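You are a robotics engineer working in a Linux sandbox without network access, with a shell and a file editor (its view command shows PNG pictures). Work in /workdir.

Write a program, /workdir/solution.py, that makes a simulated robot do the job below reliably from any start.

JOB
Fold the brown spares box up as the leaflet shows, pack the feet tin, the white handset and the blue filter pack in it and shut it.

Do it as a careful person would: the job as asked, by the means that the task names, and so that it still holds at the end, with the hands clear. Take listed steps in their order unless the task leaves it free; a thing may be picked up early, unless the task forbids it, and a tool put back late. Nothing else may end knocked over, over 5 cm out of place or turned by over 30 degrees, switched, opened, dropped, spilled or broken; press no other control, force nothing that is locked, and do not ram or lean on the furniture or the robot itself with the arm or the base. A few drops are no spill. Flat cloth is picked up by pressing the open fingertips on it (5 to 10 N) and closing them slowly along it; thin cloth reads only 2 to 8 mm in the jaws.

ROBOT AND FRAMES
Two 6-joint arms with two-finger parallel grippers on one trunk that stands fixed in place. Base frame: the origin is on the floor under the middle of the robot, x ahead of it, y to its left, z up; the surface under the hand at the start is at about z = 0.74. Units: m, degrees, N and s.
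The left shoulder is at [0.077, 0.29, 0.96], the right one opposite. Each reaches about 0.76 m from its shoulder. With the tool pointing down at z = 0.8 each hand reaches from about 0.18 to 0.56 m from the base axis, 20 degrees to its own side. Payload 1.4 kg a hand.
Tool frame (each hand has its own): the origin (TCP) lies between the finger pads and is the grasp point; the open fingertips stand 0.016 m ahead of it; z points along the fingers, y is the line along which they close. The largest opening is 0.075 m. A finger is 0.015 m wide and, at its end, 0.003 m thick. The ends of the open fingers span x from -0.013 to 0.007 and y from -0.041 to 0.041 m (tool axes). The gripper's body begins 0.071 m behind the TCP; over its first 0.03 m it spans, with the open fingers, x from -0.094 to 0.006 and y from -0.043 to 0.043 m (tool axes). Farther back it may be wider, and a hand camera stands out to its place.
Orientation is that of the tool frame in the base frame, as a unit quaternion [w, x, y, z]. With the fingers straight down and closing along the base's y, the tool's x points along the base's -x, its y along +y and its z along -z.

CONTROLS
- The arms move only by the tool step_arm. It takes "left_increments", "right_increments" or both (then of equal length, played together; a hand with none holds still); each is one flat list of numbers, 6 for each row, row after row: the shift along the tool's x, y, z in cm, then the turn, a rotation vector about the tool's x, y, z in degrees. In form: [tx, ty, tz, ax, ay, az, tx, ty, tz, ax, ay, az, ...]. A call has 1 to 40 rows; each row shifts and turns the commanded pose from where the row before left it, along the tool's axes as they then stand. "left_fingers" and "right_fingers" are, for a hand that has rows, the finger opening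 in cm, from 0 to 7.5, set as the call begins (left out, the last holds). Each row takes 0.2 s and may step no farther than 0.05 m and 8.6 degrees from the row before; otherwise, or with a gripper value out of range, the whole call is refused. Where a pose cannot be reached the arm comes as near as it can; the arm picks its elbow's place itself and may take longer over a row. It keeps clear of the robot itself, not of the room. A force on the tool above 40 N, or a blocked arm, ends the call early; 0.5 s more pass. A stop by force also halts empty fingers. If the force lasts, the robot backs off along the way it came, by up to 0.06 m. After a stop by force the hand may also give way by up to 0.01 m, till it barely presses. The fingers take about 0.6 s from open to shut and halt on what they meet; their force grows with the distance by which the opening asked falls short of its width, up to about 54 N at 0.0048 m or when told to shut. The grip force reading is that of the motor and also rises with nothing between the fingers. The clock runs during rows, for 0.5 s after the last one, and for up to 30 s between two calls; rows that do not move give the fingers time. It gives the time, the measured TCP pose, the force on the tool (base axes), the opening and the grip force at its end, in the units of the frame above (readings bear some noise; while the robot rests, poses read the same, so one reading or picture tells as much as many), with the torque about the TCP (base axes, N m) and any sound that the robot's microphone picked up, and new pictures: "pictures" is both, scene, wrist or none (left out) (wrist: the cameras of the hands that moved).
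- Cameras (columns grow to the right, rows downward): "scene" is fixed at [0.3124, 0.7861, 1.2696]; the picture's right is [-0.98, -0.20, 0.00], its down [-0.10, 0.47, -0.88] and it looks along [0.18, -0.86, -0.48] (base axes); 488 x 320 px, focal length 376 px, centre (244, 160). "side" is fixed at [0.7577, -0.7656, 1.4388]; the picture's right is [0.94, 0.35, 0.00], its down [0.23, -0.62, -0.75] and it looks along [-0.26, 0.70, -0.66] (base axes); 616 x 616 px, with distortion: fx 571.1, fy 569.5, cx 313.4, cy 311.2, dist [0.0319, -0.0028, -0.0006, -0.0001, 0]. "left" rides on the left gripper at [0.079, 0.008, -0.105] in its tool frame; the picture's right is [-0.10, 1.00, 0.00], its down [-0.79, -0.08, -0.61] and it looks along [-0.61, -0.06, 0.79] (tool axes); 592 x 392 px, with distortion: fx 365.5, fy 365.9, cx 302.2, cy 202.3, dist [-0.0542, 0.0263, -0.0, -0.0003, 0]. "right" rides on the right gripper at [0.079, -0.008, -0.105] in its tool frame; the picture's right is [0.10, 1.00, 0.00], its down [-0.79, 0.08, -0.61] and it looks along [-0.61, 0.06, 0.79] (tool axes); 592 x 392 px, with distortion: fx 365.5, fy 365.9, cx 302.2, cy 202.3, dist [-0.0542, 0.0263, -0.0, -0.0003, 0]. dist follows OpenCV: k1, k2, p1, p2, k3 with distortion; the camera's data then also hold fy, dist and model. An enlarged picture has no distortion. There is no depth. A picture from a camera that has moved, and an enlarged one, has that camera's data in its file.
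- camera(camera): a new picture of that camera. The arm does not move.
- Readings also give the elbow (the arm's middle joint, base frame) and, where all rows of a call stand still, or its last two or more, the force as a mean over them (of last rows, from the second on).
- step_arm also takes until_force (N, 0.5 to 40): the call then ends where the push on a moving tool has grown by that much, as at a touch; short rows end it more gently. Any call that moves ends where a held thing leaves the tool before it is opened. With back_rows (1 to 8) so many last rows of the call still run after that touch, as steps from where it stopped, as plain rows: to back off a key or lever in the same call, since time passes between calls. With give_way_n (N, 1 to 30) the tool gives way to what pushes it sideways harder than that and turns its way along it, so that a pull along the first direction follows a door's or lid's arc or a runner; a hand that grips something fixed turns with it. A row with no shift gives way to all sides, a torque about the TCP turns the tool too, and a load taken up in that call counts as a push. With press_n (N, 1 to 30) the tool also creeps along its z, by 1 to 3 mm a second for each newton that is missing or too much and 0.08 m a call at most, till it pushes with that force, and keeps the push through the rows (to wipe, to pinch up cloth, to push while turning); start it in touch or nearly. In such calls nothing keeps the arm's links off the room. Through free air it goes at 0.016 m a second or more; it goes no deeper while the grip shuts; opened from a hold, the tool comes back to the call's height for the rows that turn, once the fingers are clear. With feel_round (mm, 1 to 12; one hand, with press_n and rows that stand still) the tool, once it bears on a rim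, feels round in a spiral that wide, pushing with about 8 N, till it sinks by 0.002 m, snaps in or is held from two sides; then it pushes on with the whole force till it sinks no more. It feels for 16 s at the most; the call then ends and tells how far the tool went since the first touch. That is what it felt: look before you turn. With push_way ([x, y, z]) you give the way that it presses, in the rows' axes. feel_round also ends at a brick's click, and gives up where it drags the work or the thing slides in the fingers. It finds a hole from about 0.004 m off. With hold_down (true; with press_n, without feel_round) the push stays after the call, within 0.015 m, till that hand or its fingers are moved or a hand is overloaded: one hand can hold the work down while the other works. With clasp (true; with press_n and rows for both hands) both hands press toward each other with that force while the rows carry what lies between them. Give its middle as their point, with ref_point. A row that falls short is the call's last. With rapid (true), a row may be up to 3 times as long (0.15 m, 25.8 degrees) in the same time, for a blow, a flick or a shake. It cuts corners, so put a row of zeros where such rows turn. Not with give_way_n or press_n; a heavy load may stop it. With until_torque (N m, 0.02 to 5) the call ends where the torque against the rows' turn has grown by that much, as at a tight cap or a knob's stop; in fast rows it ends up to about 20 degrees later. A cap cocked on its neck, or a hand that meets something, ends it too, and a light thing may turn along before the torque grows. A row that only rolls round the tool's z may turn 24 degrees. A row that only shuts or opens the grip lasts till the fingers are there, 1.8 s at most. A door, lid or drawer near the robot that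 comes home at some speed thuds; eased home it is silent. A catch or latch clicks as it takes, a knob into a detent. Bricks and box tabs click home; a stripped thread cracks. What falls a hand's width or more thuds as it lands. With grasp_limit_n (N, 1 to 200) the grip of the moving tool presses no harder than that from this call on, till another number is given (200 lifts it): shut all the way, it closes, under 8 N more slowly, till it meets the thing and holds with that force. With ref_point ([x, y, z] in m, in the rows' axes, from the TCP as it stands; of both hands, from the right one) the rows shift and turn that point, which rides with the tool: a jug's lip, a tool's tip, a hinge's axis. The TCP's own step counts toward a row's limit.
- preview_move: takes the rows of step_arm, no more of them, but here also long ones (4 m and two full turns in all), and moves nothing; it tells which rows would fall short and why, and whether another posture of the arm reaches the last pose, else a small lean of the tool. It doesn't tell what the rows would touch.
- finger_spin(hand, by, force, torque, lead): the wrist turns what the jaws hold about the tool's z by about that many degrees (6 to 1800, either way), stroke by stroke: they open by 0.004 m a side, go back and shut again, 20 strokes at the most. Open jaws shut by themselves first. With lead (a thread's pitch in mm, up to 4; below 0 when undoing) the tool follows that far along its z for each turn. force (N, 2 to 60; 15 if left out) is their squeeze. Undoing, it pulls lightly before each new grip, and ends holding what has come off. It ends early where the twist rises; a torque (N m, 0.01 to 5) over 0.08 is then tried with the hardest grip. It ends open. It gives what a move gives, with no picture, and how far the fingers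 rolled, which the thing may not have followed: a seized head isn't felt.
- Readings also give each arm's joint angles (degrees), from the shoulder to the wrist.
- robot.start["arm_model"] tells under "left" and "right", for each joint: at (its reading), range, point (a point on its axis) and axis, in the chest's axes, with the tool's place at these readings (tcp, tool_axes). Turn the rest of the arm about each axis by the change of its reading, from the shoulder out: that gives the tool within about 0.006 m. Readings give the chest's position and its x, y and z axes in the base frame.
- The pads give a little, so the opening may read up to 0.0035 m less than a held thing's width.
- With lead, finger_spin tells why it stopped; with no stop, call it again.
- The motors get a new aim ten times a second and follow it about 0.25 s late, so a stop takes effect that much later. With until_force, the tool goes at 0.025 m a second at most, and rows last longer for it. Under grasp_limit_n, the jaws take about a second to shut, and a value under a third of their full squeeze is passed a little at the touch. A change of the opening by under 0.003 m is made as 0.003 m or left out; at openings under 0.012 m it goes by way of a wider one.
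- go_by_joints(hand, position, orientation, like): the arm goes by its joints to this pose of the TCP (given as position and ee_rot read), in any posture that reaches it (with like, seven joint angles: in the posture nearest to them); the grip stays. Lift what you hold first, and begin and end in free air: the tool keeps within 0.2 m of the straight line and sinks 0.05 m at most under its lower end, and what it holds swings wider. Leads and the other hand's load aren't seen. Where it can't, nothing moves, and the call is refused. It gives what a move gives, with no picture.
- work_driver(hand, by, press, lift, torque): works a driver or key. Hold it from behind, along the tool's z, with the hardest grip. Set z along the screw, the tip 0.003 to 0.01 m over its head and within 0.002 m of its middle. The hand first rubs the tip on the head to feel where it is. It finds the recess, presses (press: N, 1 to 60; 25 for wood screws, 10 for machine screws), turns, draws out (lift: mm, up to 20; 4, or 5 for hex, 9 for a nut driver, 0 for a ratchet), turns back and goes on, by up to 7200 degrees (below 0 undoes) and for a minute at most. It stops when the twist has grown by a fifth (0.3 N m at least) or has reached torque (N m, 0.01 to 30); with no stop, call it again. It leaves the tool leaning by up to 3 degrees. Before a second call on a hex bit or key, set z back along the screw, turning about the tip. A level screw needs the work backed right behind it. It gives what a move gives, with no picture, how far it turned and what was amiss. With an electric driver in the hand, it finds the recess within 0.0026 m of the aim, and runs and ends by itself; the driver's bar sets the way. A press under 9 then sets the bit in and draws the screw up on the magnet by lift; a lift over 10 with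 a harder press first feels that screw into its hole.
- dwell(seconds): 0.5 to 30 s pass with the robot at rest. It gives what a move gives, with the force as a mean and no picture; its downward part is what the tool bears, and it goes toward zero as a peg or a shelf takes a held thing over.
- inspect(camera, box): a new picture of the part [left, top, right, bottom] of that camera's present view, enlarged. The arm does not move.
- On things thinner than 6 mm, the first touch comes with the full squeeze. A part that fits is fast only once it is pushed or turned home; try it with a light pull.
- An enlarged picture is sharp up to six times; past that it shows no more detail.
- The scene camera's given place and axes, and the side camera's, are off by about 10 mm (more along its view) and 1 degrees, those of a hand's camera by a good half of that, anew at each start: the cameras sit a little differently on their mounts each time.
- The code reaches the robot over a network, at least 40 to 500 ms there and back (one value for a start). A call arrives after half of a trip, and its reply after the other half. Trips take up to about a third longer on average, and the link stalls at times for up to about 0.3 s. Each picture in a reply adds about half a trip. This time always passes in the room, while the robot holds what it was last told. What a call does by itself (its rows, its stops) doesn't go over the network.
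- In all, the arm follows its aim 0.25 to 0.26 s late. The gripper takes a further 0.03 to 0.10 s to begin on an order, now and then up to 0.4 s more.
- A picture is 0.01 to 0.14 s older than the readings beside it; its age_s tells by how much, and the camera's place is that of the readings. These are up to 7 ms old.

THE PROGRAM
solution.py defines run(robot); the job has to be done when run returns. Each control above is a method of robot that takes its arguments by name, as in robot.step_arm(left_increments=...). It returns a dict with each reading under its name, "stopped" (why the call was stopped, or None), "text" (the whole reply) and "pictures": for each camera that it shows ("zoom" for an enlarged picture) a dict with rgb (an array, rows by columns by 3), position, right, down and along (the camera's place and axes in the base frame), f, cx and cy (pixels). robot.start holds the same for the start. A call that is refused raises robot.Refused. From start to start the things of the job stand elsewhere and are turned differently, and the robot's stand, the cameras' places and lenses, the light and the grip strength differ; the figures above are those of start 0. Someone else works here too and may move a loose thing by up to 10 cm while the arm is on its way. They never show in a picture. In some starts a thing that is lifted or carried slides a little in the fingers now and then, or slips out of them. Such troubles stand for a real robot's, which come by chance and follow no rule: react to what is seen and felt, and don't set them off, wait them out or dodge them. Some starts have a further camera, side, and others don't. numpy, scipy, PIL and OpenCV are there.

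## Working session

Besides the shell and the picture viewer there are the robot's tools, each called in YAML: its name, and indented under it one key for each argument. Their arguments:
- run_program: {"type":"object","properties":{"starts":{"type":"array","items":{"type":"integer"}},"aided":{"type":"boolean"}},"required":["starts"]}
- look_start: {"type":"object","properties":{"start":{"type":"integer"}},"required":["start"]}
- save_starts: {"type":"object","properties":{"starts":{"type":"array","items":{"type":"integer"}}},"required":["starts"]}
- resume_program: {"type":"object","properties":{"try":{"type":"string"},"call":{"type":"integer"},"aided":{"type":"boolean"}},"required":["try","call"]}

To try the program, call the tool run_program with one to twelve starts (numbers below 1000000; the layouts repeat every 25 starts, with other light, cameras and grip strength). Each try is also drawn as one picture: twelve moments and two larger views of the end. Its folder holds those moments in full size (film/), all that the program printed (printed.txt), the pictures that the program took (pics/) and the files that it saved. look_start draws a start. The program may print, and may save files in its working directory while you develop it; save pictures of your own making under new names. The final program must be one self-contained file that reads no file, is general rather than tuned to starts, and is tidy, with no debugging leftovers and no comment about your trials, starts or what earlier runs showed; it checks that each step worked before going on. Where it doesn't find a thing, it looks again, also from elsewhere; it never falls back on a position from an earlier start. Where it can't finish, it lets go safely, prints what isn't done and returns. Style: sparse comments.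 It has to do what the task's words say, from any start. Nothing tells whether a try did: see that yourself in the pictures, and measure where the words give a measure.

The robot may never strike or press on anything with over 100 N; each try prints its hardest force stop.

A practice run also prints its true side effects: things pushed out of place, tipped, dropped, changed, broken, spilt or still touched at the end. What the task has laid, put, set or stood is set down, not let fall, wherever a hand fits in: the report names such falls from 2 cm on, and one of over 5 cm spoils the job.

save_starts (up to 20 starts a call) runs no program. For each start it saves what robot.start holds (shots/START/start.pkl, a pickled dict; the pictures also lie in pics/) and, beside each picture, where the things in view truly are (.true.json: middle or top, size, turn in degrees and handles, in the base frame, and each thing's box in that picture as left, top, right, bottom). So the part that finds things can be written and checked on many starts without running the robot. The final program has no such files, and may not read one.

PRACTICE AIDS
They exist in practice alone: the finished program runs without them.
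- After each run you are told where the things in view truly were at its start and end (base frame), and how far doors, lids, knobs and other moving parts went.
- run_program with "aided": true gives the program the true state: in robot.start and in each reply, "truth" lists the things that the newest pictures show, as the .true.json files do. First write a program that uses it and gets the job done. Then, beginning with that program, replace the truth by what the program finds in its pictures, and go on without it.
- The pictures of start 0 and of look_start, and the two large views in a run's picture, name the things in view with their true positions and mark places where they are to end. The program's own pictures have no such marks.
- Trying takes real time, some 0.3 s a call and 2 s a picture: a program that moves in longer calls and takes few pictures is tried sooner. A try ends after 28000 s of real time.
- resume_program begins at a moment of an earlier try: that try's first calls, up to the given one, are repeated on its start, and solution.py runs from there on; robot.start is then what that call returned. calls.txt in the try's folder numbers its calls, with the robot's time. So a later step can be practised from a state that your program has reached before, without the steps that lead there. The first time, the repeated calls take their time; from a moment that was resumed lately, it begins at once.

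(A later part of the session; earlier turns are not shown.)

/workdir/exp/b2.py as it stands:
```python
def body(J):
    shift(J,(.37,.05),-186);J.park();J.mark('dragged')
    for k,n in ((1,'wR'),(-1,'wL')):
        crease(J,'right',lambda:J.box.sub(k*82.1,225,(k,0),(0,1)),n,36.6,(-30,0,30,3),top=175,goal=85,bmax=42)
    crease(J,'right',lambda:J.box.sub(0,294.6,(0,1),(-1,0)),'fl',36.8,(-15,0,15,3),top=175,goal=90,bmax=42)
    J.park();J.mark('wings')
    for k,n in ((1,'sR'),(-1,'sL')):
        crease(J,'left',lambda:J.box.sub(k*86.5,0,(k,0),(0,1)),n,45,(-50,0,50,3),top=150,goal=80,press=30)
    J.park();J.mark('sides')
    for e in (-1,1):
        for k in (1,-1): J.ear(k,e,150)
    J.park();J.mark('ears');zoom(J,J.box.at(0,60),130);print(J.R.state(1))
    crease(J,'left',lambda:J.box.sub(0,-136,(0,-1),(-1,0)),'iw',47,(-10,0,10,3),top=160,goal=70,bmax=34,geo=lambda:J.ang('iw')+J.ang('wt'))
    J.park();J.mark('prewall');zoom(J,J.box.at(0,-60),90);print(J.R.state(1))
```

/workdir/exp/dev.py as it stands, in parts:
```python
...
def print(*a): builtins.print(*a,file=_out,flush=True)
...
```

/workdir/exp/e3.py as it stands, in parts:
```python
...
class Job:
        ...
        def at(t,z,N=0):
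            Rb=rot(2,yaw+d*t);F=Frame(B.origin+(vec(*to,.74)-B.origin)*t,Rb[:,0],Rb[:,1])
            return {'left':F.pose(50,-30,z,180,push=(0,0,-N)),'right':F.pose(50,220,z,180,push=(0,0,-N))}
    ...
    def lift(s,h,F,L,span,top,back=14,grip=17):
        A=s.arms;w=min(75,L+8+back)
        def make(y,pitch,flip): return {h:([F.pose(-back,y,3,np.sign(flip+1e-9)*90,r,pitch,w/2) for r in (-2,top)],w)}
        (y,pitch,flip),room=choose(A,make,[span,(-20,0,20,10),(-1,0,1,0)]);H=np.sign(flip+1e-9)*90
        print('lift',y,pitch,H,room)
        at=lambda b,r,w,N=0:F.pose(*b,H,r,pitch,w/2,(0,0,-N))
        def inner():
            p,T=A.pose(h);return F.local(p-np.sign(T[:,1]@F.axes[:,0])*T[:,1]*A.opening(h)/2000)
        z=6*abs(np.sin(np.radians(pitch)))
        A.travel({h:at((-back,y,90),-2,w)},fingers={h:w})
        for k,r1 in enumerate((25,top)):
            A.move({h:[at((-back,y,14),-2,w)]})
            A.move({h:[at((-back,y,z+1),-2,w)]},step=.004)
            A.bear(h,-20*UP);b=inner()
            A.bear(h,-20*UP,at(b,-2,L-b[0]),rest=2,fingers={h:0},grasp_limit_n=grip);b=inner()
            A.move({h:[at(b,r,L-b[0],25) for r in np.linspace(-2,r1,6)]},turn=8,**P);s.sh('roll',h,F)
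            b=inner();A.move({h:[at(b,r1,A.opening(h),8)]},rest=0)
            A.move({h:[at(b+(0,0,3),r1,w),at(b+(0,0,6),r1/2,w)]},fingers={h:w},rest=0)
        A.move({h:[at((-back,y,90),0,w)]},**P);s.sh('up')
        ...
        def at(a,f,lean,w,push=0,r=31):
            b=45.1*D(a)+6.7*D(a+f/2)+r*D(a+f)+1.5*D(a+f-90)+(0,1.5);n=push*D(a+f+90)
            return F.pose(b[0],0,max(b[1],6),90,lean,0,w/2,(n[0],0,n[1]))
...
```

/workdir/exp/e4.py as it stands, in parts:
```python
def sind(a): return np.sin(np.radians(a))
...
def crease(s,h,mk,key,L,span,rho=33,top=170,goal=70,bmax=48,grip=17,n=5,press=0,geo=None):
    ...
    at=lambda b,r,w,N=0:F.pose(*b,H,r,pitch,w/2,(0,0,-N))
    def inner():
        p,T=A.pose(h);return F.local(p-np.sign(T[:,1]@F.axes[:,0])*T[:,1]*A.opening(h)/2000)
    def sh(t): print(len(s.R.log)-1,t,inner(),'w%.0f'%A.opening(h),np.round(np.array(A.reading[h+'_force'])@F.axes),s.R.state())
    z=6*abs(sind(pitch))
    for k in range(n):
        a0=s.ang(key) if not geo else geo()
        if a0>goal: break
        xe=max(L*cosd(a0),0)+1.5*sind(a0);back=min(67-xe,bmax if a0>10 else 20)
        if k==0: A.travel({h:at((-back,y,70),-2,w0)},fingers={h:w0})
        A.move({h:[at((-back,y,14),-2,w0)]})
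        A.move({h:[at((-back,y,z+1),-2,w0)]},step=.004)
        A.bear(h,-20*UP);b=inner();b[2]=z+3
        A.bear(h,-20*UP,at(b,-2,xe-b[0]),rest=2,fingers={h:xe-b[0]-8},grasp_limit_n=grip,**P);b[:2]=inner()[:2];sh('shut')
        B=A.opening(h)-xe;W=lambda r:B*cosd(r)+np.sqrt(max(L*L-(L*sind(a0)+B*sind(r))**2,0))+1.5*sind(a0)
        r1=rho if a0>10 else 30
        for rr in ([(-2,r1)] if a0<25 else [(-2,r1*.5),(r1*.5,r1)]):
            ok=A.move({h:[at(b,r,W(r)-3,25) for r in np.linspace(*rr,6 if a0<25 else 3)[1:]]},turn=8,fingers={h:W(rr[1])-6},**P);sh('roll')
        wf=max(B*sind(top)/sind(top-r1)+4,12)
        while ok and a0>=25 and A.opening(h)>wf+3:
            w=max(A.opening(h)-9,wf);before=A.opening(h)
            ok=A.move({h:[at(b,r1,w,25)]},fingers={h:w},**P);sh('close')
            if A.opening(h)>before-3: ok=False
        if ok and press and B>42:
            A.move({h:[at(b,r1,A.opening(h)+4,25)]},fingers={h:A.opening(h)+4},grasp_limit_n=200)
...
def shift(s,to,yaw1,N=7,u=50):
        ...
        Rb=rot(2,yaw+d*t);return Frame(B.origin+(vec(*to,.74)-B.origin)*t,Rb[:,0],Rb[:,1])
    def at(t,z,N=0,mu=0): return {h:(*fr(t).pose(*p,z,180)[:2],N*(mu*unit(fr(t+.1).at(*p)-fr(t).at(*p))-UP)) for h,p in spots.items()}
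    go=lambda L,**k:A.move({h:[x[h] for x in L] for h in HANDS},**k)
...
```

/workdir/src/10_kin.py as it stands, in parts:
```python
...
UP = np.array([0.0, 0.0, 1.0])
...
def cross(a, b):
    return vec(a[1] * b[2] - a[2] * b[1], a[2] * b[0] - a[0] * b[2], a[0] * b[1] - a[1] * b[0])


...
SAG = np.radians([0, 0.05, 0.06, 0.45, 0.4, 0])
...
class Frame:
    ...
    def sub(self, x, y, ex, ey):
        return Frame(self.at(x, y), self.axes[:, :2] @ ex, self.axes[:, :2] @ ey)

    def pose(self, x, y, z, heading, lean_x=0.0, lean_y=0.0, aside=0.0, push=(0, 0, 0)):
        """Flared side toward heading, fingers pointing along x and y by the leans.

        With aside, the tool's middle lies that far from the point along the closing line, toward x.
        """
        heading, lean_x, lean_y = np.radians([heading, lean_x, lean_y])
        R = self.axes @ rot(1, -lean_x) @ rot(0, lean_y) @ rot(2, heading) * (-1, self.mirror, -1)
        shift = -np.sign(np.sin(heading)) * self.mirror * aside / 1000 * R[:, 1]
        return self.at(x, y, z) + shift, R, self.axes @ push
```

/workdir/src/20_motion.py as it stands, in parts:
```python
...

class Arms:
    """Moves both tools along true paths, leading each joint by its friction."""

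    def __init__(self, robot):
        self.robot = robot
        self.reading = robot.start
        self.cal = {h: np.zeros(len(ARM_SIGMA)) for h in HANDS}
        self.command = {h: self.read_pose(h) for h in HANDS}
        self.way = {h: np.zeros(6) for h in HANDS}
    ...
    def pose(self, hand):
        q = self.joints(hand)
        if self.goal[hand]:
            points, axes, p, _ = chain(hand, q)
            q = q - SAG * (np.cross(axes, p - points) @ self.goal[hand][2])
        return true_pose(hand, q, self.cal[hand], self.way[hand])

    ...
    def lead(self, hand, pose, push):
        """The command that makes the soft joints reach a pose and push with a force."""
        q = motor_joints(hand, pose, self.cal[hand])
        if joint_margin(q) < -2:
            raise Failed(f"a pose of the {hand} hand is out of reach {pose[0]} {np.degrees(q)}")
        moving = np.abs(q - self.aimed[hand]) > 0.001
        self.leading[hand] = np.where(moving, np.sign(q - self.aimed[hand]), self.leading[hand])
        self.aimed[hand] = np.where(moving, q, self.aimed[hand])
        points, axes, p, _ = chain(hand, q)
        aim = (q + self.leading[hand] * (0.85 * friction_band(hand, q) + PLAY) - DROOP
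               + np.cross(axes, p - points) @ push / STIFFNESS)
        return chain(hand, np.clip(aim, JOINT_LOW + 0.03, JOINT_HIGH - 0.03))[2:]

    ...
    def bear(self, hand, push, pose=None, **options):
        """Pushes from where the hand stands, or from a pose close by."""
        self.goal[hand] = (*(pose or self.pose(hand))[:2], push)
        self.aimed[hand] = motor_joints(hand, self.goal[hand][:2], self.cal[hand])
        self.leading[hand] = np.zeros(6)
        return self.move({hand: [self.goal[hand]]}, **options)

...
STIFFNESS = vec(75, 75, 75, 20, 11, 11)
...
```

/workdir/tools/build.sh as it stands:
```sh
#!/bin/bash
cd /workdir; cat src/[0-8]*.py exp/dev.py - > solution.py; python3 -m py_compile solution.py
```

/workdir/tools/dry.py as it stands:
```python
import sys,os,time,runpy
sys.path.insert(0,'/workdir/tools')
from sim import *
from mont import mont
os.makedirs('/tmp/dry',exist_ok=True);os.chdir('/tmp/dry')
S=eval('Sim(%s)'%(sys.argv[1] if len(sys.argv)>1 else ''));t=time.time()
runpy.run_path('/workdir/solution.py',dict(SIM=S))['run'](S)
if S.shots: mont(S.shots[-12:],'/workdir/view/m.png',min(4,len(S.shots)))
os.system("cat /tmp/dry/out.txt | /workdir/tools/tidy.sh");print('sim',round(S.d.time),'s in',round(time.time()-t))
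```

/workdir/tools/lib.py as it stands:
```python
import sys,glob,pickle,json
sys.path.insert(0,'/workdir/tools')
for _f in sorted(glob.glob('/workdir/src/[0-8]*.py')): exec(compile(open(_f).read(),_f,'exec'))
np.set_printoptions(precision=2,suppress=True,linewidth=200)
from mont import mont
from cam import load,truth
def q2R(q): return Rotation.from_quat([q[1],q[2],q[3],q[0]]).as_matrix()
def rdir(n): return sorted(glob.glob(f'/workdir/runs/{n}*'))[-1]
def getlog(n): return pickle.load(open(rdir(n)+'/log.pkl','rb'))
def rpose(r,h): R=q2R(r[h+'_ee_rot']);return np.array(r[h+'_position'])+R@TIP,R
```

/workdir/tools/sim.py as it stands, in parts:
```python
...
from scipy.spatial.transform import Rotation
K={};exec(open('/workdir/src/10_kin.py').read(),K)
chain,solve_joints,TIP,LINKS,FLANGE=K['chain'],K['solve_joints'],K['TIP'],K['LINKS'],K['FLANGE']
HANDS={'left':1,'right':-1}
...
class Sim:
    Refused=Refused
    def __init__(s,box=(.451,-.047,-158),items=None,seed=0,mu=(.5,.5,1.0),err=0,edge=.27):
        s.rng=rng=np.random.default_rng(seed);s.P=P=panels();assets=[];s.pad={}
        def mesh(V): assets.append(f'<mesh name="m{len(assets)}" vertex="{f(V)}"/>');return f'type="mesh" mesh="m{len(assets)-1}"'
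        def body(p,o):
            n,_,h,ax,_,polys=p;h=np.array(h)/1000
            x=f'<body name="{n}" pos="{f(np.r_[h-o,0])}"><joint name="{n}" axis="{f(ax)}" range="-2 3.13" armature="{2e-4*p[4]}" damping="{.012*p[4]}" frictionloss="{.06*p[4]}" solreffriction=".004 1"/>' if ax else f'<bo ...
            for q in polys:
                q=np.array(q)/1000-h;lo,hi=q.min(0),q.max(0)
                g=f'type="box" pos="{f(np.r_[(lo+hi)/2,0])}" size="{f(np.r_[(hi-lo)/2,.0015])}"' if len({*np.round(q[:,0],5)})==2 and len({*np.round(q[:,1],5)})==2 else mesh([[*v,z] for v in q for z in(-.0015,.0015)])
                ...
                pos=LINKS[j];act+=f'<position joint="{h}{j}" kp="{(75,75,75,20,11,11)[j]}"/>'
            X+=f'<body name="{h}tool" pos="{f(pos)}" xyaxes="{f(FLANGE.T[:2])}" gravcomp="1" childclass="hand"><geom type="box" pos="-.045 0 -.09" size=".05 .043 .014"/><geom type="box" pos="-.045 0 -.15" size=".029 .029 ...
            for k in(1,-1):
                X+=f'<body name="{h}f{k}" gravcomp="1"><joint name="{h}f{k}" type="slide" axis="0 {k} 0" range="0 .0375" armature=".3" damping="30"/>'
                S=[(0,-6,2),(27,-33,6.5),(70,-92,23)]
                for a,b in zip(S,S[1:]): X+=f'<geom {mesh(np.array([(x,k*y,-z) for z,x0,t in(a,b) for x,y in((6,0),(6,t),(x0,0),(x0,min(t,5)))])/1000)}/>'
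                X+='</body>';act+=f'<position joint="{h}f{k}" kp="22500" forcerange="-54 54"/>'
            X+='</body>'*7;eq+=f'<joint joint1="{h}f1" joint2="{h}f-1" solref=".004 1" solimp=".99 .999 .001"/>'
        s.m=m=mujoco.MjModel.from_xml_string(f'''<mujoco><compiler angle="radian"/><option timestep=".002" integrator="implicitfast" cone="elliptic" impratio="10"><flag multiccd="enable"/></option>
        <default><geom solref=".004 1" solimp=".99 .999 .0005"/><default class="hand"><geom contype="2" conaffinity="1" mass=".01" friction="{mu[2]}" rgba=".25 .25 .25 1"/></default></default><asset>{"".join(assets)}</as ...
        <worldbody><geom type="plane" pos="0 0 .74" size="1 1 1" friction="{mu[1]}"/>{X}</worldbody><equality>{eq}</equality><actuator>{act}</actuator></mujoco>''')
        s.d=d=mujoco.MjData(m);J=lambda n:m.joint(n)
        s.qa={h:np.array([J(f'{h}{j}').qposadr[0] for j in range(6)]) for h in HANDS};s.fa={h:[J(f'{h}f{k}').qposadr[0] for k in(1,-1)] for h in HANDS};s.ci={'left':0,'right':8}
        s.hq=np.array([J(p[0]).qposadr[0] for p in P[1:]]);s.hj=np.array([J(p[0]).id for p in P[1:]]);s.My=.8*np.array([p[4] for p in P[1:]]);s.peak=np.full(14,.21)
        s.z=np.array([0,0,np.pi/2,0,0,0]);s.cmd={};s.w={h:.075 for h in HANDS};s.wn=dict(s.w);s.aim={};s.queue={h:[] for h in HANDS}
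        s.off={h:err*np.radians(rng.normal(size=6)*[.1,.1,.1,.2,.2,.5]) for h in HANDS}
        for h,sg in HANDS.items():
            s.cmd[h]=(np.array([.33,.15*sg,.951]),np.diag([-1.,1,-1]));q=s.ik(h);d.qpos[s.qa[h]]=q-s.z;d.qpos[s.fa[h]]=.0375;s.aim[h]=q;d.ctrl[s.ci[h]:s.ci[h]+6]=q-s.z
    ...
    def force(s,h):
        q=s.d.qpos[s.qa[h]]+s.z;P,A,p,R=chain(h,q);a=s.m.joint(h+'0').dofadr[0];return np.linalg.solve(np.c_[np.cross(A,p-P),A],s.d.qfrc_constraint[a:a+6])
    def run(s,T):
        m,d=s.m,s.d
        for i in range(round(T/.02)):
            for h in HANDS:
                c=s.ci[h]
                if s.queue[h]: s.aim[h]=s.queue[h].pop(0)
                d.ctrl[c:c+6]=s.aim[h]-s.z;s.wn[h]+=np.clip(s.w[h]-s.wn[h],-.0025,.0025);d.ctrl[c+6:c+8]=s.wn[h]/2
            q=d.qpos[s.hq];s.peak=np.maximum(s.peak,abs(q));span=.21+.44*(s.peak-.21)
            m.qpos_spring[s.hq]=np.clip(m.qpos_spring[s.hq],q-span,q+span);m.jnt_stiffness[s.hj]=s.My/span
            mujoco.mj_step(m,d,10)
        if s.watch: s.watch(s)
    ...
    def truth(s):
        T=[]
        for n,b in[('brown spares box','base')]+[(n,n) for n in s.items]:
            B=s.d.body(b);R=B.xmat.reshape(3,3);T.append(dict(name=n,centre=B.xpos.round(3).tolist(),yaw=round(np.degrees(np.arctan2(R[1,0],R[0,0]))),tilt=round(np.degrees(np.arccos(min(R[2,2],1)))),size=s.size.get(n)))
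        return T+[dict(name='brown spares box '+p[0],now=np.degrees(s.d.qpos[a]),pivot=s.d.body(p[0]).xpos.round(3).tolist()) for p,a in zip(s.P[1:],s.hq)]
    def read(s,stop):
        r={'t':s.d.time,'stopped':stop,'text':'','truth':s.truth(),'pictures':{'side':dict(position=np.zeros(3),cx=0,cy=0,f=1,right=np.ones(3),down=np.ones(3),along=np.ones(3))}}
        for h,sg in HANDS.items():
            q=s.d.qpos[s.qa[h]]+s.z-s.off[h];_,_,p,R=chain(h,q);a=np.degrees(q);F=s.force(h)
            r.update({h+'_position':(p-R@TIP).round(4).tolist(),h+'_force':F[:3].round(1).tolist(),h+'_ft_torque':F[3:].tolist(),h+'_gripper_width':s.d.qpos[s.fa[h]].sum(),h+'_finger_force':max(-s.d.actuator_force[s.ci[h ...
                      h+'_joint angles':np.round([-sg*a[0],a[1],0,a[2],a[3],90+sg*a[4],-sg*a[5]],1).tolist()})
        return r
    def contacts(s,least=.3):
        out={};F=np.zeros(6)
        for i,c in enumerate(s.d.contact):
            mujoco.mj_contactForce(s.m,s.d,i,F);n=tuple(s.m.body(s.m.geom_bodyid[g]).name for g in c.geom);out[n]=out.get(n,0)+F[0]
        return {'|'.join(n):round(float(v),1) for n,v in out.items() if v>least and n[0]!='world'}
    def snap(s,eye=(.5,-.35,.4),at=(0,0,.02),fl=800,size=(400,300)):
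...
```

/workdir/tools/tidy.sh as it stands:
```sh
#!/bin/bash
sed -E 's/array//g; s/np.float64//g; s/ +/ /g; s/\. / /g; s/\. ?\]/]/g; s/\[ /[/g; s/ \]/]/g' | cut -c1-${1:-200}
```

```bash
cd /workdir && cat > /tmp/a.py <<'EOF'
exec(open('/workdir/tools/lib.py').read())
# how does the real force reading relate to the joint torques in free air?
L=getlog('005_start0');rows=[]
for n,k,r in L:
    for h in HANDS:
        if h+'_increments' in k and 'cmd' in r:
            p,R=rpose(r,h);q=solve_joints(h,p,R);c=r['cmd'][h];qc=solve_joints(h,c[0]+c[1]@TIP,c[1]);P,A,p,R=chain(h,q)
            tau=np.cross(A,p-R@TIP-P)@r[h+'_force']+A@r[h+'_ft_torque'];rows.append(np.r_[-tau,(qc-q)*STIFFNESS])
rows=np.array(rows);print(np.sqrt((rows**2).mean(0)));print([np.polyfit(rows[:,6+j],rows[:,j],1)[0].round(2) for j in range(6)])
EOF
python3 /tmp/a.py
cat > exp/b4.py <<'EOF'
def body(J):
    n=[0]
    def w(S):
        n[0]+=1
        if n[0]%8==0: print(round(S.d.time,1),S.contacts())
    SIM.watch=w
    shift(J,(.37,.05),-186)
EOF
cat exp/e3.py exp/e4.py exp/b4.py | tools/build.sh; timeout 550 python3 tools/dry.py | grep -v "{}" | head -30
```

```text
[0.36 0.44 0.93 0.74 0.1  0.11 0.45 2.19 1.33 0.45 0.18 0.19]
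[np.float64(0.31), np.float64(-0.13), np.float64(0.61), np.float64(-0.93), np.float64(0.02), np.float64(0.14)]
5.8 {'base|leftf1': 10.7, 'base|leftf-1': 2.0, 'lid|rightf1': 12.7, 'lid|rightf-1': 1.7}
0 [(([51.2, -19.6, 3]), ([1.5, -0.3, 12.4])), (([50 , 216.3, 3]), ([1.3, 0.9, 12.4]))] box=0.451,-0.047,-158
6.6 {'base|leftf1': 18.4, 'lid|rightf1': 3.1}
STOP force limit
0.33 [(([51.6, -26.2, 3.3]), ([-0.1, 0.1, 0])), (([57.6, 207.5, 3.3]), ([-0.4, 0 , 0]))] box=0.445,-0.039,-159
7.8 {'base|leftf1': 0.5, 'lid|rightf1': 3.6}
9.4 {'base|leftf-1': 10.8, 'right lid wing|rightf1': 6.4}
10.2 {'base|leftf-1': 8.0}
11.0 {'base|leftf-1': 8.6, 'right lid wing|rightf-1': 7.3}
0.66 [(([57.9, -68.8, 3.5]), ([13.7, -13.3, 5.8])), (([96.5, 165.5, 3.3]), ([16.3, 0.3, 4.7]))] box=0.418,-0.014,-168
11.8 {'base|leftf-1': 12.2}
12.6 {'base|leftf-1': 13.0, 'right lid wing|rightf-1': 12.1}
13.4 {'right lid wing|rightf-1': 8.2}
14.2 {'base|leftf-1': 8.9, 'right lid wing|rightf-1': 7.6}
1 [(([62.5, -85.8, 3.7]), ([12.1, -11.5, 6])), (([107.8, 152 , 3.1]), ([14 , 0.6, 4.8]))] box=0.392,0.002,-176
14 dragged 
sim 17 s in 3
```

```bash
cd /workdir && python3 - <<'EOF'
s=open('tools/sim.py').read()
s=s.replace("a=s.m.joint(h+'0').dofadr[0];return np.linalg.solve(np.c_[np.cross(A,p-P),A],s.d.qfrc_constraint[a:a+6])","a=s.m.joint(h+'0').dofadr[0];t=s.d.qfrc_constraint[a:a+6].copy();d=s.d\n        for j in range(6): t[j]-=.75*d.efc_force[(d.efc_type==1)&(d.efc_id==a+j)].sum()\n        return np.linalg.solve(np.c_[np.cross(A,p-P),A],t)")
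s=s.replace("edge=.27):","edge=.27,ref=.008,imp='.95 .99 .001',opt='cone=\"elliptic\" impratio=\"10\"'):").replace('cone="elliptic" impratio="10"><flag','{opt}><flag').replace('<geom solref=".004 1" solimp=".99 .999 .0005"/>','<geom solref="{ref} 1" solimp="{imp}"/>')
open('tools/sim.py','w').write(s)
EOF
cat > exp/b4.py <<'EOF'
def body(J):
    shift(J,(.37,.05),-186)
    crease(J,'left',lambda:J.box.sub(86.5,0,(1,0),(0,1)),'sR',45,(-50,0,50,3),top=150,goal=80,press=30,n=1)
EOF
cat exp/e3.py exp/e4.py exp/b4.py | tools/build.sh; for a in "" "ref=.02,imp='.99 .999 .001'" "ref=.004,imp='.9 .95 .001'" "opt='impratio=\"10\"'" "opt='noslip_iterations=\"3\"'" "mu=(.3,.3,1)"; do echo "== $a"; timeout 550 python3 tools/dry.py "$a" | grep -E "^1 |shut|roll|STOP"; done
```

```text
== 
1 [(([53.7, -41.8, 3]), ([3.9, -4.8, 7.8])), (([70 , 196.5, 2.7]), ([6 , -1.3, 6.4]))] box=0.371,0.038,179
24 shut [-12.3 -8.4 2.4] w61 [6 -0 22] box=0.366,0.039,179
26 roll [-5.8 -8.6 3.3] w52 [7 -2 25] sR=38
== ref=.02,imp='.99 .999 .001'
1 [(([53.8, -51.7, 2.9]), ([4.3, -4.8, 7.5])), (([74.1, 185.5, 2.7]), ([6.1, -1.3, 6.3]))] box=0.372,0.028,179
24 shut [-10.8 -6.7 2.7] w58 [3 -1 20] box=0.370,0.028,180
26 roll [-5.9 -6.1 3.3] w49 [6 -2 25] box=0.376,0.027,179 sR=9
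== ref=.004,imp='.9 .95 .001'
1 [(([53.3, -35.8, 3]), ([3.7, -5 , 7.8])), (([69 , 200.2, 2.8]), ([5.9, -0.9, 6.5]))] box=0.370,0.042,179
24 shut [-11.2 -8.9 2.5] w60 [6 -0 22] box=0.366,0.043,179
26 roll [-5.7 -9 3.4] w51 [6 -2 25] box=0.367,0.043,179 sR=12
== opt='impratio="10"'
1 [(([45.8, -67.9, 3.4]), ([3.3, -4 , 8.7])), (([133 , 153.5, 0.3]), ([6 , -0.5, 3.8]))] box=0.379,0.029,-164
24 shut [-10 25.3 3.2] w57 [3 -2 22] box=0.378,0.030,-163
26 roll [-5.3 24.8 4.1] w48 [5 -4 25] sR=2
== opt='noslip_iterations="3"'
1 [(([46.6, -28 , 3.1]), ([2.5, -3.2, 9.3])), (([67.3, 208.6, 3]), ([3.1, 0 , 8.2]))] box=0.360,0.054,179
24 shut [-7.5 -12.2 2.4] w58 [6 -0 24] box=0.355,0.057,179 sR=1
26 roll [-4.4 -12.6 3.4] w49 [5 -2 25] box=0.360,0.057,178 sR=0
== mu=(.3,.3,1)
1 [(([52.7, -31.5, 3.3]), ([3.4, -4.3, 8.5])), (([59.4, 208.9, 2.8]), ([4.8, -0.2, 6.8]))] box=0.364,0.049,176
24 shut [-12.8 -32.3 2.6] w62 [6 1 23] box=0.361,0.049,176
26 roll [-6.2 -32.5 3.4] w53 [7 -1 25] box=0.362,0.049,176 sR=39
```

```bash
cd /workdir && python3 - <<'EOF'
s=open('tools/sim.py').read()
s=s.replace("-.0025,.0025)","-.0025 if m.actuator_forcerange[c+6,0]<-53 else -.0012,.0025)").replace("mu=(.5,.5,1.0)","mu=(.5,.5,1.2)")
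open('tools/sim.py','w').write(s)
EOF
cat exp/e3.py exp/e4.py exp/b2.py | tools/build.sh; timeout 550 python3 tools/dry.py | grep -v -E "close|shut|roll"
```

```text
0 [(([51.3, -19.6, 2.8]), ([0.6, 0.4, 14.1])), (([50 , 216.3, 2.7]), ([0.3, 0.2, 13.8]))] box=0.451,-0.047,-158
0.33 [(([52.1, -25.8, 2.9]), ([4.8, -6.3, 7.5])), (([55.4, 210.7, 2.7]), ([7.4, -1 , 6.7]))] box=0.424,-0.016,-166
0.66 [(([52.4, -33.5, 3]), ([4.2, -5.4, 7.7])), (([61.7, 204.1, 2.7]), ([6.7, -1.2, 6.5]))] box=0.398,0.011,-174
1 [(([53.9, -39.6, 3]), ([3.8, -4.8, 7.9])), (([68 , 198.6, 2.7]), ([6 , -1.3, 6.3]))] box=0.370,0.040,178
14 dragged 
crease wR [-3.2 0 90 13.4]
34 free [-10.9 -4.2 14.5] w75 [0 1 -2] wR=17 fl=0
50 free [-24.8 -4.7 14.6] w75 [0 1 -2] box=0.368,0.040,178 wR=26 fl=0
74 free [-27.1 -4.5 14.8] w75 [0 1 -2] box=0.372,0.041,-180 wR=32 fl=0
100 free [-27.6 -3.3 14.4] w75 [0 1 -2] box=0.376,0.043,-178 wR=62 fl=0
124 free [-34.5 -3.2 14.2] w75 [0 1 -2] box=0.372,0.043,-178 wR=87
crease wL [0 0 90 30.8]
144 free [-10.4 1.4 14.2] w75 [-0 -0 -2] box=0.373,0.042,-178 wL=16
160 free [-22.2 1.8 14.2] w75 [-0 -0 -2] box=0.371,0.043,-179 wL=25
178 free [-23.2 1.9 14.2] w75 [-0 -0 -2] box=0.368,0.044,180 wL=31
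202 free [-24 2.6 14.2] w75 [-0 -0 -2] box=0.361,0.046,176 wL=39
224 free [-27.2 2.6 14.3] w75 [-0 -0 -2] box=0.355,0.049,173 wL=60
crease fl [0 0 90 42.7]
244 free [-8.7 0.9 14] w75 [0 -0 -2] box=0.355,0.045,173 fl=17
260 free [-19.1 1.6 14] w75 [0 -0 -2] box=0.355,0.047,173 fl=28
284 free [-21.1 1.9 14] w75 [0 -0 -2] box=0.356,0.062,173 fl=32
310 free [-24.5 1.3 14.2] w75 [0 -0 -2] box=0.357,0.074,174 fl=62
334 free [-35.2 -0.3 14.7] w75 [-0 -1 -2] box=0.356,0.070,174 fl=87
crease sR [-45.8 1.9 90 7.8]
356 free [-11.7 -44.6 14.3] w75 [0 -0 -2] sR=16
372 free [-14.1 -42.3 14.3] w75 [0 -0 -2] box=0.352,0.071,174 sR=24
388 free [-16.2 -43.2 14.4] w75 [0 -0 -2] box=0.354,0.070,174 sR=29
412 free [-17.5 -43.3 14.3] w75 [0 -0 -2] box=0.363,0.067,173 sR=33
STOP force limit
438 free [-21.1 -44.6 12.4] w75 [0 -0 -2] box=0.378,0.063,172 sR=55
crease sL [0 0 90 26.9]
458 free [-9.2 -0.6 13.4] w75 [-0 -0 -2] box=0.379,0.063,172 sL=15
474 free [-14 1.6 13.4] w75 [-0 -0 -2] box=0.373,0.063,172 sL=21
490 free [-14.5 1.2 13.4] w75 [-0 -0 -2] box=0.368,0.063,172 sL=26
514 free [-17 3.3 13.2] w75 [-0 0 -2] box=0.353,0.063,173 sL=34
542 free [-19.5 7.6 13] w75 [-0 0 -2] box=0.341,0.064,173 sL=60
ear [74.2 -5.8 -16.5 28.1 46 171.7 5.5 -15.6] 25.46971916351155
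558 60 [34.7 24.7 21.3] w-2 [-3.5 0.4 1.2] box=0.342,0.063,173 sR=79 feR=61
560 150 [25.3 -33.1 20.1] w-2 [2.9 -0 0.4] sR=64 feR=142
562 free sR=56 feR=75
ear [-180 0 -15 0 45 180 0 -10] 37.998535975609215
576 60 [28.3 25 21.8] w-2 [-4.6 0.6 0] box=0.341,0.063,173 sR=55 sL=81 feR=73 feL=59
578 150 [18.7 -27.1 22.3] w-2 [3.9 2.5 0.9] sL=58 feL=150
580 free sL=60 feL=80
ear [26.4 -21.6 -19.4 -31.7 46 268.7 2.5 35] 10.427684928820334
594 60 [29.9 22 24.5] w-2 [-2.9 2.5 1.5] box=0.349,0.062,171 sR=69 feL=77 beR=69
596 150 [23.1 -27.3 21.5] w-2 [3.3 -2 -0.5] sR=51 beR=141
598 free sR=56 beR=74
ear [-180 0 -15 0 45 180 0 10] 46.775990737939544
612 60 [23.4 20.8 24.4] w-2 [-4.3 -1.3 0.1] sR=55 sL=82 beR=72 beL=60
614 150 [15.7 -20.7 23.2] w-2 [3.1 4.8 1.3] sL=60 beL=149
616 free beL=80
box=0.349,0.062,171 sR=55 sL=60 feR=73 feL=77 beR=72 beL=78 wR=86 wL=60 fl=86
crease iw [0 0 90 49.3]
639 free [-15.4 6.2 13.5] w75 [-0 -0 -2] sL=61 feL=79 wt=1
655 free [-14.8 5.8 13.5] w75 [-0 -0 -2] box=0.370,0.049,-177 sL=61 feL=79 fw=0 wt=1
671 free [-15.4 5.2 13.6] w75 [-0 -1 -2] box=0.380,0.046,-171 sL=61 feL=79 fw=0 wt=2
687 free [-16.1 4.3 13.7] w75 [-0 -1 -2] box=0.391,0.042,-166 sL=61 feL=79 fw=0
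703 free [-15.8 3.5 13.6] w75 [0 -1 -2] box=0.401,0.041,-161 sL=61 feL=79 fw=0
box=0.401,0.041,-161 sR=55 sL=60 feR=73 feL=78 beR=72 beL=78 wt=7 wR=86 wL=60 fl=86
sim 497 s in 46
```

```bash
cd /workdir
python3 - <<'EOF'
s=open('src/10_kin.py').read()
s=s.replace("        return self.at(x, y, z) + shift, R, self.axes @ push","        force = self.axes @ push\n        return self.at(x, y, z) + shift, R, np.r_[force, share * cross(force, shift)]")
s=s.replace("aside=0.0, push=(0, 0, 0)):","aside=0.0, push=(0, 0, 0), share=1.0):")
open('src/10_kin.py','w').write(s)
s=open('src/20_motion.py').read()
s=s.replace('''            points, axes, p, _ = chain(hand, q)
            q = q - SAG * (np.cross(axes, p - points) @ self.goal[hand][2])''','''            q = q - SAG * joint_load(hand, q, self.goal[hand][2])''')
s=s.replace('''        points, axes, p, _ = chain(hand, q)
        aim = (q''','''        aim = (q''').replace("+ np.cross(axes, p - points) @ push / STIFFNESS)","+ joint_load(hand, q, push) * (1 / STIFFNESS + SAG))")
s=s.replace("self.goal[hand] = (*(pose or self.pose(hand))[:2], push)","self.goal[hand] = (*(pose or self.pose(hand))[:2], np.r_[push, 0, 0, 0][:6])").replace("np.zeros(3)","np.zeros(6)")
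s=s.replace("class Arms:",'''def joint_load(hand, q, push):
    """The joint torques that give a force and a torque at the fingertips."""
    points, axes, p, _ = chain(hand, q)
    return np.cross(axes, p - points) @ push[:3] + axes @ push[3:]


class Arms:''')
open('src/20_motion.py','w').write(s)
s=open('exp/e4.py').read()
s=s.replace("at=lambda b,r,w,N=0:F.pose(*b,H,r,pitch,w/2,(0,0,-N))","at=lambda b,r,w,N=0,sh=1:F.pose(*b,H,r,pitch,w/2,(0,0,-N),sh)")
s=s.replace("back=min(67-xe,bmax if a0>10 else 20)","back=min(69-xe,bmax if a0>10 else 22);r0=2 if a0>10 else -2")
s=s.replace("at((-back,y,14),-2,w0)","at((-back,y,14),r0,w0)").replace("at((-back,y,z+1),-2,w0)","at((-back,y,z+1),r0,w0)")
s=s.replace("A.bear(h,-20*UP);b=inner();b[2]=z+3","wr=at((0,0,0),r0,w0,20,1 if a0>10 else .2)[2];A.bear(h,wr);b=inner();b[2]=z+3").replace("A.bear(h,-20*UP,at(b,-2,xe-b[0])","A.bear(h,wr,at(b,r0,xe-b[0])")
s=s.replace("[(-2,r1)] if a0<25 else [(-2,r1*.5)","[(r0,r1)] if a0<25 else [(r0,r1*.5)").replace("L*sind(a0)+B*sind(r))","L*sind(a0)+B*sind(r)-(B+xe)*sind(r0))")
open('exp/e4.py','w').write(s)
EOF
cat > exp/b4.py <<'EOF'
def body(J):
    for k,n in ((1,'sR'),(-1,'sL')):
        crease(J,'left',lambda:J.box.sub(k*86.5,0,(k,0),(0,1)),n,45,(-50,0,50,3),top=150,goal=80,press=30)
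EOF
cat exp/e3.py exp/e4.py exp/b4.py | tools/build.sh; timeout 550 python3 tools/dry.py "box=(.38,.04,178)" | head -48
```

```text
crease sR [-13.9 6.6 90 25]
10 shut [-15.6 -13.1 2.9] w64 [5 -0 23] box=0.376,0.041,178
12 roll [-9.4 -13.1 3.8] w53 [4 -2 25] box=0.378,0.040,178 sR=12
18 free [-14 -11.8 14.7] w75 [0 -0 -2] box=0.379,0.040,178
26 shut [-21.4 -13.9 3] w66 [2 0 23] box=0.378,0.040,178 sR=14
28 roll [-13.3 -13.8 3.9] w53 [5 -2 25] box=0.382,0.039,178 sR=15
34 free [-19.3 -12.2 14.7] w75 [0 -0 -2] box=0.383,0.039,178
42 shut [-21.7 -13.9 3.1] w66 [2 -0 23] box=0.382,0.039,178 sR=16
44 roll [-12.1 -13.7 3.8] w52 [5 -2 25] box=0.386,0.039,178 sR=15
50 free [-19.3 -11.8 14.8] w75 [0 -0 -2] box=0.387,0.038,178
58 shut [-21.6 -13.9 3.1] w66 [2 -0 23] box=0.386,0.039,178 sR=17
60 roll [-12.3 -13.9 3.9] w52 [5 -2 25] box=0.389,0.038,177
66 free [-19.3 -11.9 14.8] w75 [0 -0 -2] box=0.390,0.038,177
74 shut [-22.1 -13.9 3.1] w66 [2 -0 23] box=0.389,0.038,177 sR=19
76 roll [-11.2 -13.8 3.8] w51 [6 -2 25] box=0.391,0.038,177 sR=17
82 free [-19.6 -11.6 14.8] w75 [0 -0 -2] box=0.393,0.037,177 sR=18
crease sL [-25.8 5.4 90 25.9]
94 shut [-12.6 -29.8 2.8] w61 [12 5 22] box=0.396,0.038,177 sL=1
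96 roll [-7.5 -30.1 3.8] w51 [5 2 22] box=0.393,0.037,177 sL=13
102 free [-12.1 -31 14] w75 [-0 0 -2] box=0.392,0.037,177
110 shut [-21.2 -23.8 3] w65 [4 2 22] sL=14
112 roll [-15.1 -23.8 3.8] w52 [5 3 22] box=0.386,0.037,177 sL=16
118 free [-20.7 -25.1 14.1] w75 [-0 0 -2] box=0.385,0.036,177
126 shut [-21.2 -24.8 3] w65 [4 2 22] box=0.385,0.037,177 sL=17
128 roll [-14.8 -24.8 3.8] w51 [5 3 22] box=0.379,0.036,178 sL=16
134 free [-20.6 -26.1 14.1] w75 [-0 0 -2] box=0.378,0.036,178 sL=17
142 shut [-21.3 -24.6 3] w65 [3 2 22] sL=18
144 roll [-14.4 -24.6 3.9] w51 [5 3 22] box=0.372,0.035,178 sL=16
150 free [-20.6 -25.8 14.2] w75 [-0 0 -2] box=0.371,0.035,178 sL=17
158 shut [-21.5 -24.6 3] w65 [3 2 22] sL=18
160 roll [-14.7 -24.7 3.9] w51 [5 3 22] box=0.365,0.035,179 sL=16
166 free [-20.8 -26 14.3] w75 [-0 0 -2] box=0.363,0.035,179 sL=17
sim 113 s in 7
```

```bash
cd /workdir && cat > exp/b4.py <<'EOF'
def body(J):
    n=[0]
    def w(S):
        if len(J.R.log)-1 in (27,):
            n[0]+=1
            if n[0]%2==0: print(round(S.d.time,1),round(S.truth()[4]['now']),S.contacts());S.snap(eye=(0,-.5,.01),at=(.09,0,.02),fl=1500,size=(330,220))
    SIM.watch=w
    crease(J,'left',lambda:J.box.sub(86.5,0,(1,0),(0,1)),'sR',45,(-50,0,50,3),top=150,goal=80,press=30,n=2)
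EOF
cat exp/e3.py exp/e4.py exp/b4.py | tools/build.sh; timeout 550 python3 tools/dry.py "box=(.38,.04,178)" | head -48
```

```text
crease sR [-13.9 6.6 90 25]
10 shut [-15.6 -13.1 2.9] w64 [5 -0 23] box=0.376,0.041,178
12 roll [-9.4 -13.1 3.8] w53 [4 -2 25] box=0.378,0.040,178 sR=12
18 free [-14 -11.8 14.7] w75 [0 -0 -2] box=0.379,0.040,178
26 shut [-21.4 -13.9 3] w66 [2 0 23] box=0.378,0.040,178 sR=14
19.8 14 {'base|leftf1': 14.3, 'right side|leftf-1': 16.9}
20.0 23 {'base|leftf1': 18.5, 'right side|leftf-1': 18.8}
20.2 32 {'base|leftf1': 16.3, 'right side|leftf-1': 20.2}
20.4 15 {'base|leftf1': 20.5}
20.6 14 {'base|leftf1': 23.6}
20.8 14 {'base|leftf1': 24.8}
21.0 15 {'base|leftf1': 24.1}
21.2 15 {'base|leftf1': 24.1}
21.4 15 {'base|leftf1': 24.1}
28 roll [-13.3 -13.8 3.9] w53 [5 -2 25] box=0.382,0.039,178 sR=15
34 free [-19.3 -12.2 14.7] w75 [0 -0 -2] box=0.383,0.039,178
sim 26 s in 2
```

View /workdir/view/m.png

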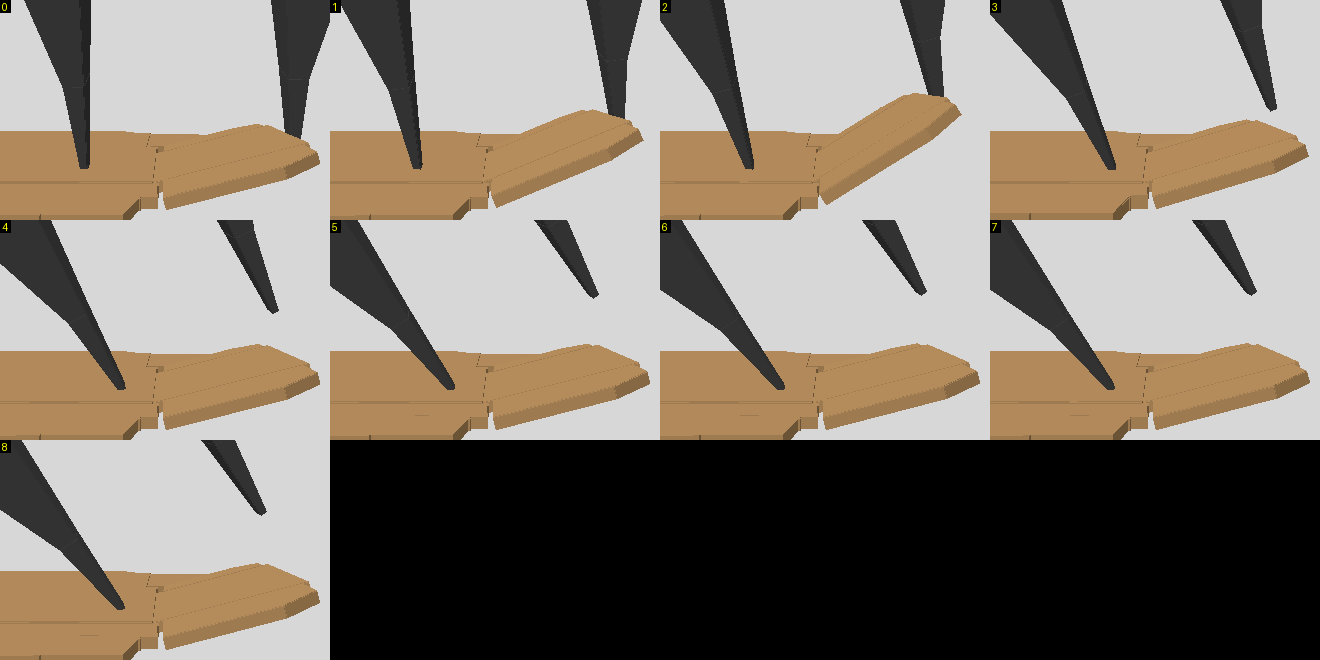

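```bash
cd /workdir && python3 - <<'EOF'
s=open('exp/e4.py').read()
s=s.replace("r0=2 if a0>10 else -2","r0=2 if a0>25 else -2").replace("1 if a0>10 else .2","1 if a0>25 else .5 if a0>10 else .1").replace("grasp_limit_n=grip,","grasp_limit_n=grip if a0<10 else 12,").replace("r1=rho if a0>10 else 30","r1=rho if a0>10 else 26")
open('exp/e4.py','w').write(s)
EOF
cat exp/e3.py exp/e4.py exp/b2.py | tools/build.sh; timeout 550 python3 tools/dry.py | grep -E "free|flat|STOP|Fail|Error" | cut -d']' -f3- | tr '\n' ';'
```

```text
ValueError: operands could not be broadcast together with shapes (3,) (6,) ;
```

```bash
cd /workdir && sed -i 's/N\*(mu\*unit(fr(t+.1).at(\*p)-fr(t).at(\*p))-UP))/np.r_[N*(mu*unit(fr(t+.1).at(*p)-fr(t).at(*p))-UP),0,0,0])/' exp/e4.py; cat exp/e3.py exp/e4.py exp/b2.py | tools/build.sh; timeout 550 python3 tools/dry.py | grep -E "free|flat|STOP|Fail|Error" | cut -d']' -f3- | tr '\n' ';'
```

```text
 wR=16 fl=0; box=0.369,0.040,179 wR=32 fl=0;STOP force limit; box=0.377,0.042,-179 wR=33; box=0.382,0.044,-177 wR=60 fl=0; box=0.381,0.044,-177 wR=87; box=0.383,0.043,-177 wL=14; box=0.380,0.043,-178 wL=34; box=0.371,0.044,178 wL=57; box=0.369,0.045,178 wL=86; box=0.369,0.040,178 fl=16; box=0.369,0.044,178 fl=33; box=0.368,0.058,179 fl=63; box=0.367,0.056,179 fl=88; box=0.367,0.056,179 fl=88; box=0.364,0.056,179 sR=14; box=0.364,0.056,179 sR=29;STOP force limit; box=0.376,0.055,179 sR=34;STOP force limit; box=0.387,0.053,178 sR=34; box=0.396,0.052,178 sR=37; box=0.399,0.052,178 sL=13; box=0.396,0.051,178 sL=30; box=0.376,0.049,179 sL=33; box=0.356,0.046,-179 sL=33; box=0.335,0.042,-177 sL=33;540 free sR=44 feR=60;558 free sL=34 feL=71;576 free beR=50;594 free sL=34 beL=69; box=0.327,0.047,177 sL=33 feL=70 wt=1; box=0.320,0.054,172 sL=33 feL=70 wt=1; box=0.316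,0.061,169 sL=33 feL=70 wt=2; box=0.311,0.066,165 sL=33 feL=70; box=0.310,0.073,163 sL=33 feL=70;
```

```bash
cd /workdir && sed -i 's/r0=2 if a0>25 else -2/r0=2 if a0>50 else -2/; s/1 if a0>25 else .5 if a0>10 else .1/1 if a0>50 else .7 if a0>10 else .1/' exp/e4.py; cat exp/e3.py exp/e4.py exp/b2.py | tools/build.sh; timeout 550 python3 tools/dry.py "mu=(.5,.5,1.0)" | grep -E "free|flat|STOP|Fail|Error" | cut -d']' -f3- | tr '\n' ';'
```

```text
 box=0.368,0.037,178 wR=14; box=0.369,0.038,179 wR=28 fl=0; box=0.373,0.039,-179 wR=40 fl=0; box=0.371,0.039,-180 wR=79 fl=0; box=0.371,0.039,-180 wR=87; box=0.372,0.038,-180; box=0.369,0.039,179 wL=28; box=0.362,0.040,175 wL=54; box=0.361,0.040,175 wL=86; box=0.360,0.036,175 fl=14; box=0.360,0.040,175 fl=29; box=0.360,0.050,176 fl=61; box=0.359,0.048,176 fl=87; box=0.359,0.047,176 fl=87; box=0.356,0.047,176 sR=13; box=0.358,0.046,176 sR=25; box=0.362,0.046,175 sR=35; box=0.370,0.043,175 sR=53; box=0.368,0.044,175 sR=75 feR=0 beR=0; box=0.368,0.044,175; box=0.367,0.043,175 sL=13; box=0.365,0.043,175 sL=27; box=0.347,0.042,176 sL=34; box=0.332,0.041,177 sL=55;534 free sR=75 feR=74;552 free sL=56 feL=76;570 free sR=76 beR=75;588 free sL=56 beL=75; box=0.332,0.044,177 sL=55 feL=75 wt=6 iw=1; box=0.335,0.044,177 sL=56 feL=75; box=0.338,0.045,176 sL=56 feL=75; box=0.341,0.045,176 sL=56 feL=75; box=0.344,0.045,175 sL=56 feL=75;
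```

run_program:
  starts: [0]
  aided: true

```text
start 0: the program ran to its end; ended at 558 s after 582 calls; force stops 0; side effects: none; picture: runs/030_start0/film.png
truly, at the start (base frame, m): brown spares box middle [0.451, -0.047, 0.742], turned -158.0 degrees; feet tin middle [0.399, 0.304, 0.752], turned -49.0 degrees; brown spares box inside top [0.451, -0.048, 0.744], turned -158.0 degrees; white handset middle [0.643, 0.059, 0.748], turned 117.0 degrees; blue filter pack middle [0.663, -0.431, 0.75], turned -158.0 degrees; brown spares box right back ear middle [0.39, -0.188, 0.742], turned to -0.0 degrees (shut 90.0, open 0.0); brown spares box inner wall middle [0.391, 0.102, 0.742], turned to -0.0 degrees (shut 90.0, open 0.0); brown spares box right side middle [0.349, -0.088, 0.742], turned to 0.1 degrees (shut 90.0, open 0.0); brown spares box wall top middle [0.4, 0.079, 0.742], turned to -0.0 degrees (shut 90.0, open 0.0); brown spares box right front ear middle [0.308, 0.016, 0.742], turned to 0.0 degrees (shut 90.0, open 0.0); brown spares box front wall middle [0.41, 0.055, 0.742], turned to -0.0 degrees (shut 90.0, open 0.0); brown spares box right lid wing middle [0.44, -0.285, 0.742], turned to 0.0 degrees (shut 90.0, open 0.0); brown spares box back wall middle [0.492, -0.148, 0.742], turned to 0.0 degrees (shut 90.0, open 0.0); brown spares box left front ear middle [0.51, 0.098, 0.743], turned to -0.0 degrees (shut 90.0, open 0.0); brown spares box lid middle [0.531, -0.245, 0.742], turned to -0.0 degrees (shut 90.0, open 0.0); brown spares box left back ear middle [0.592, -0.107, 0.743], turned to -0.0 degrees (shut 90.0, open 0.0)
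truly, at the end (base frame, m): brown spares box middle [0.392, 0.001, 0.742], turned -180.0 degrees; feet tin middle [0.399, 0.304, 0.752], turned -49.0 degrees; brown spares box inside top [0.392, -0.001, 0.743], turned -180.0 degrees; white handset middle [0.643, 0.059, 0.748], turned 117.0 degrees; blue filter pack middle [0.663, -0.431, 0.75], turned -158.0 degrees; brown spares box lid flap middle [0.394, -0.293, 0.76], turned to 93.7 degrees (shut 90.0, open 0.0); brown spares box right lid wing middle [0.31, -0.216, 0.759], turned to 85.6 degrees (shut 90.0, open 0.0); brown spares box lid middle [0.393, -0.213, 0.741], turned to 0.0 degrees (shut 90.0, open 0.0); brown spares box inner wall middle [0.391, 0.157, 0.755], turned to 25.5 degrees (shut 90.0, open 0.0); brown spares box left lid wing middle [0.476, -0.215, 0.759], turned to 87.2 degrees (shut 90.0, open 0.0); brown spares box wall top middle [0.391, 0.136, 0.742], turned to 8.7 degrees (shut 90.0, open 0.0); brown spares box right front ear middle [0.324, 0.09, 0.772], turned to 77.5 degrees (shut 90.0, open 0.0); brown spares box front wall middle [0.391, 0.11, 0.742], turned to -0.0 degrees (shut 90.0, open 0.0); brown spares box right back ear middle [0.322, -0.087, 0.771], turned to 81.9 degrees (shut 90.0, open 0.0); brown spares box back wall middle [0.393, -0.109, 0.742], turned to 0.0 degrees (shut 90.0, open 0.0); folded orange t-shirt middle [0.433, -0.508, 0.771], turned -89.0 degrees
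truly, parts that move: brown spares box right back ear turns from 90 (shut) to 0 (open) degrees: -0 at the start, -11.1 to 155.2 on the way, 81.9 at the end; brown spares box inner wall turns from 90 (shut) to 0 (open) degrees: -0 at the start, -0.1 to 37.5 on the way, 25.5 at the end; brown spares box right side turns from 90 (shut) to 0 (open) degrees: 0.1 at the start, 0.1 to 139.8 on the way, 70.5 at the end; brown spares box wall top turns from 90 (shut) to 0 (open) degrees: -0 at the start, -0 to 23.1 on the way, 8.7 at the end; brown spares box right front ear turns from 90 (shut) to 0 (open) degrees: 0 at the start, -11.2 to 146.9 on the way, 77.5 at the end; brown spares box front wall turns from 90 (shut) to 0 (open) degrees: -0 at the start, -0.1 to 2.7 on the way, -0 at the end; brown spares box right lid wing turns from 90 (shut) to 0 (open) degrees: 0 at the start, 0 to 159.1 on the way, 85.6 at the end; brown spares box back wall turns from 90 (shut) to 0 (open) degrees: 0 at the start, -0.1 to 0.1 on the way, 0 at the end
```

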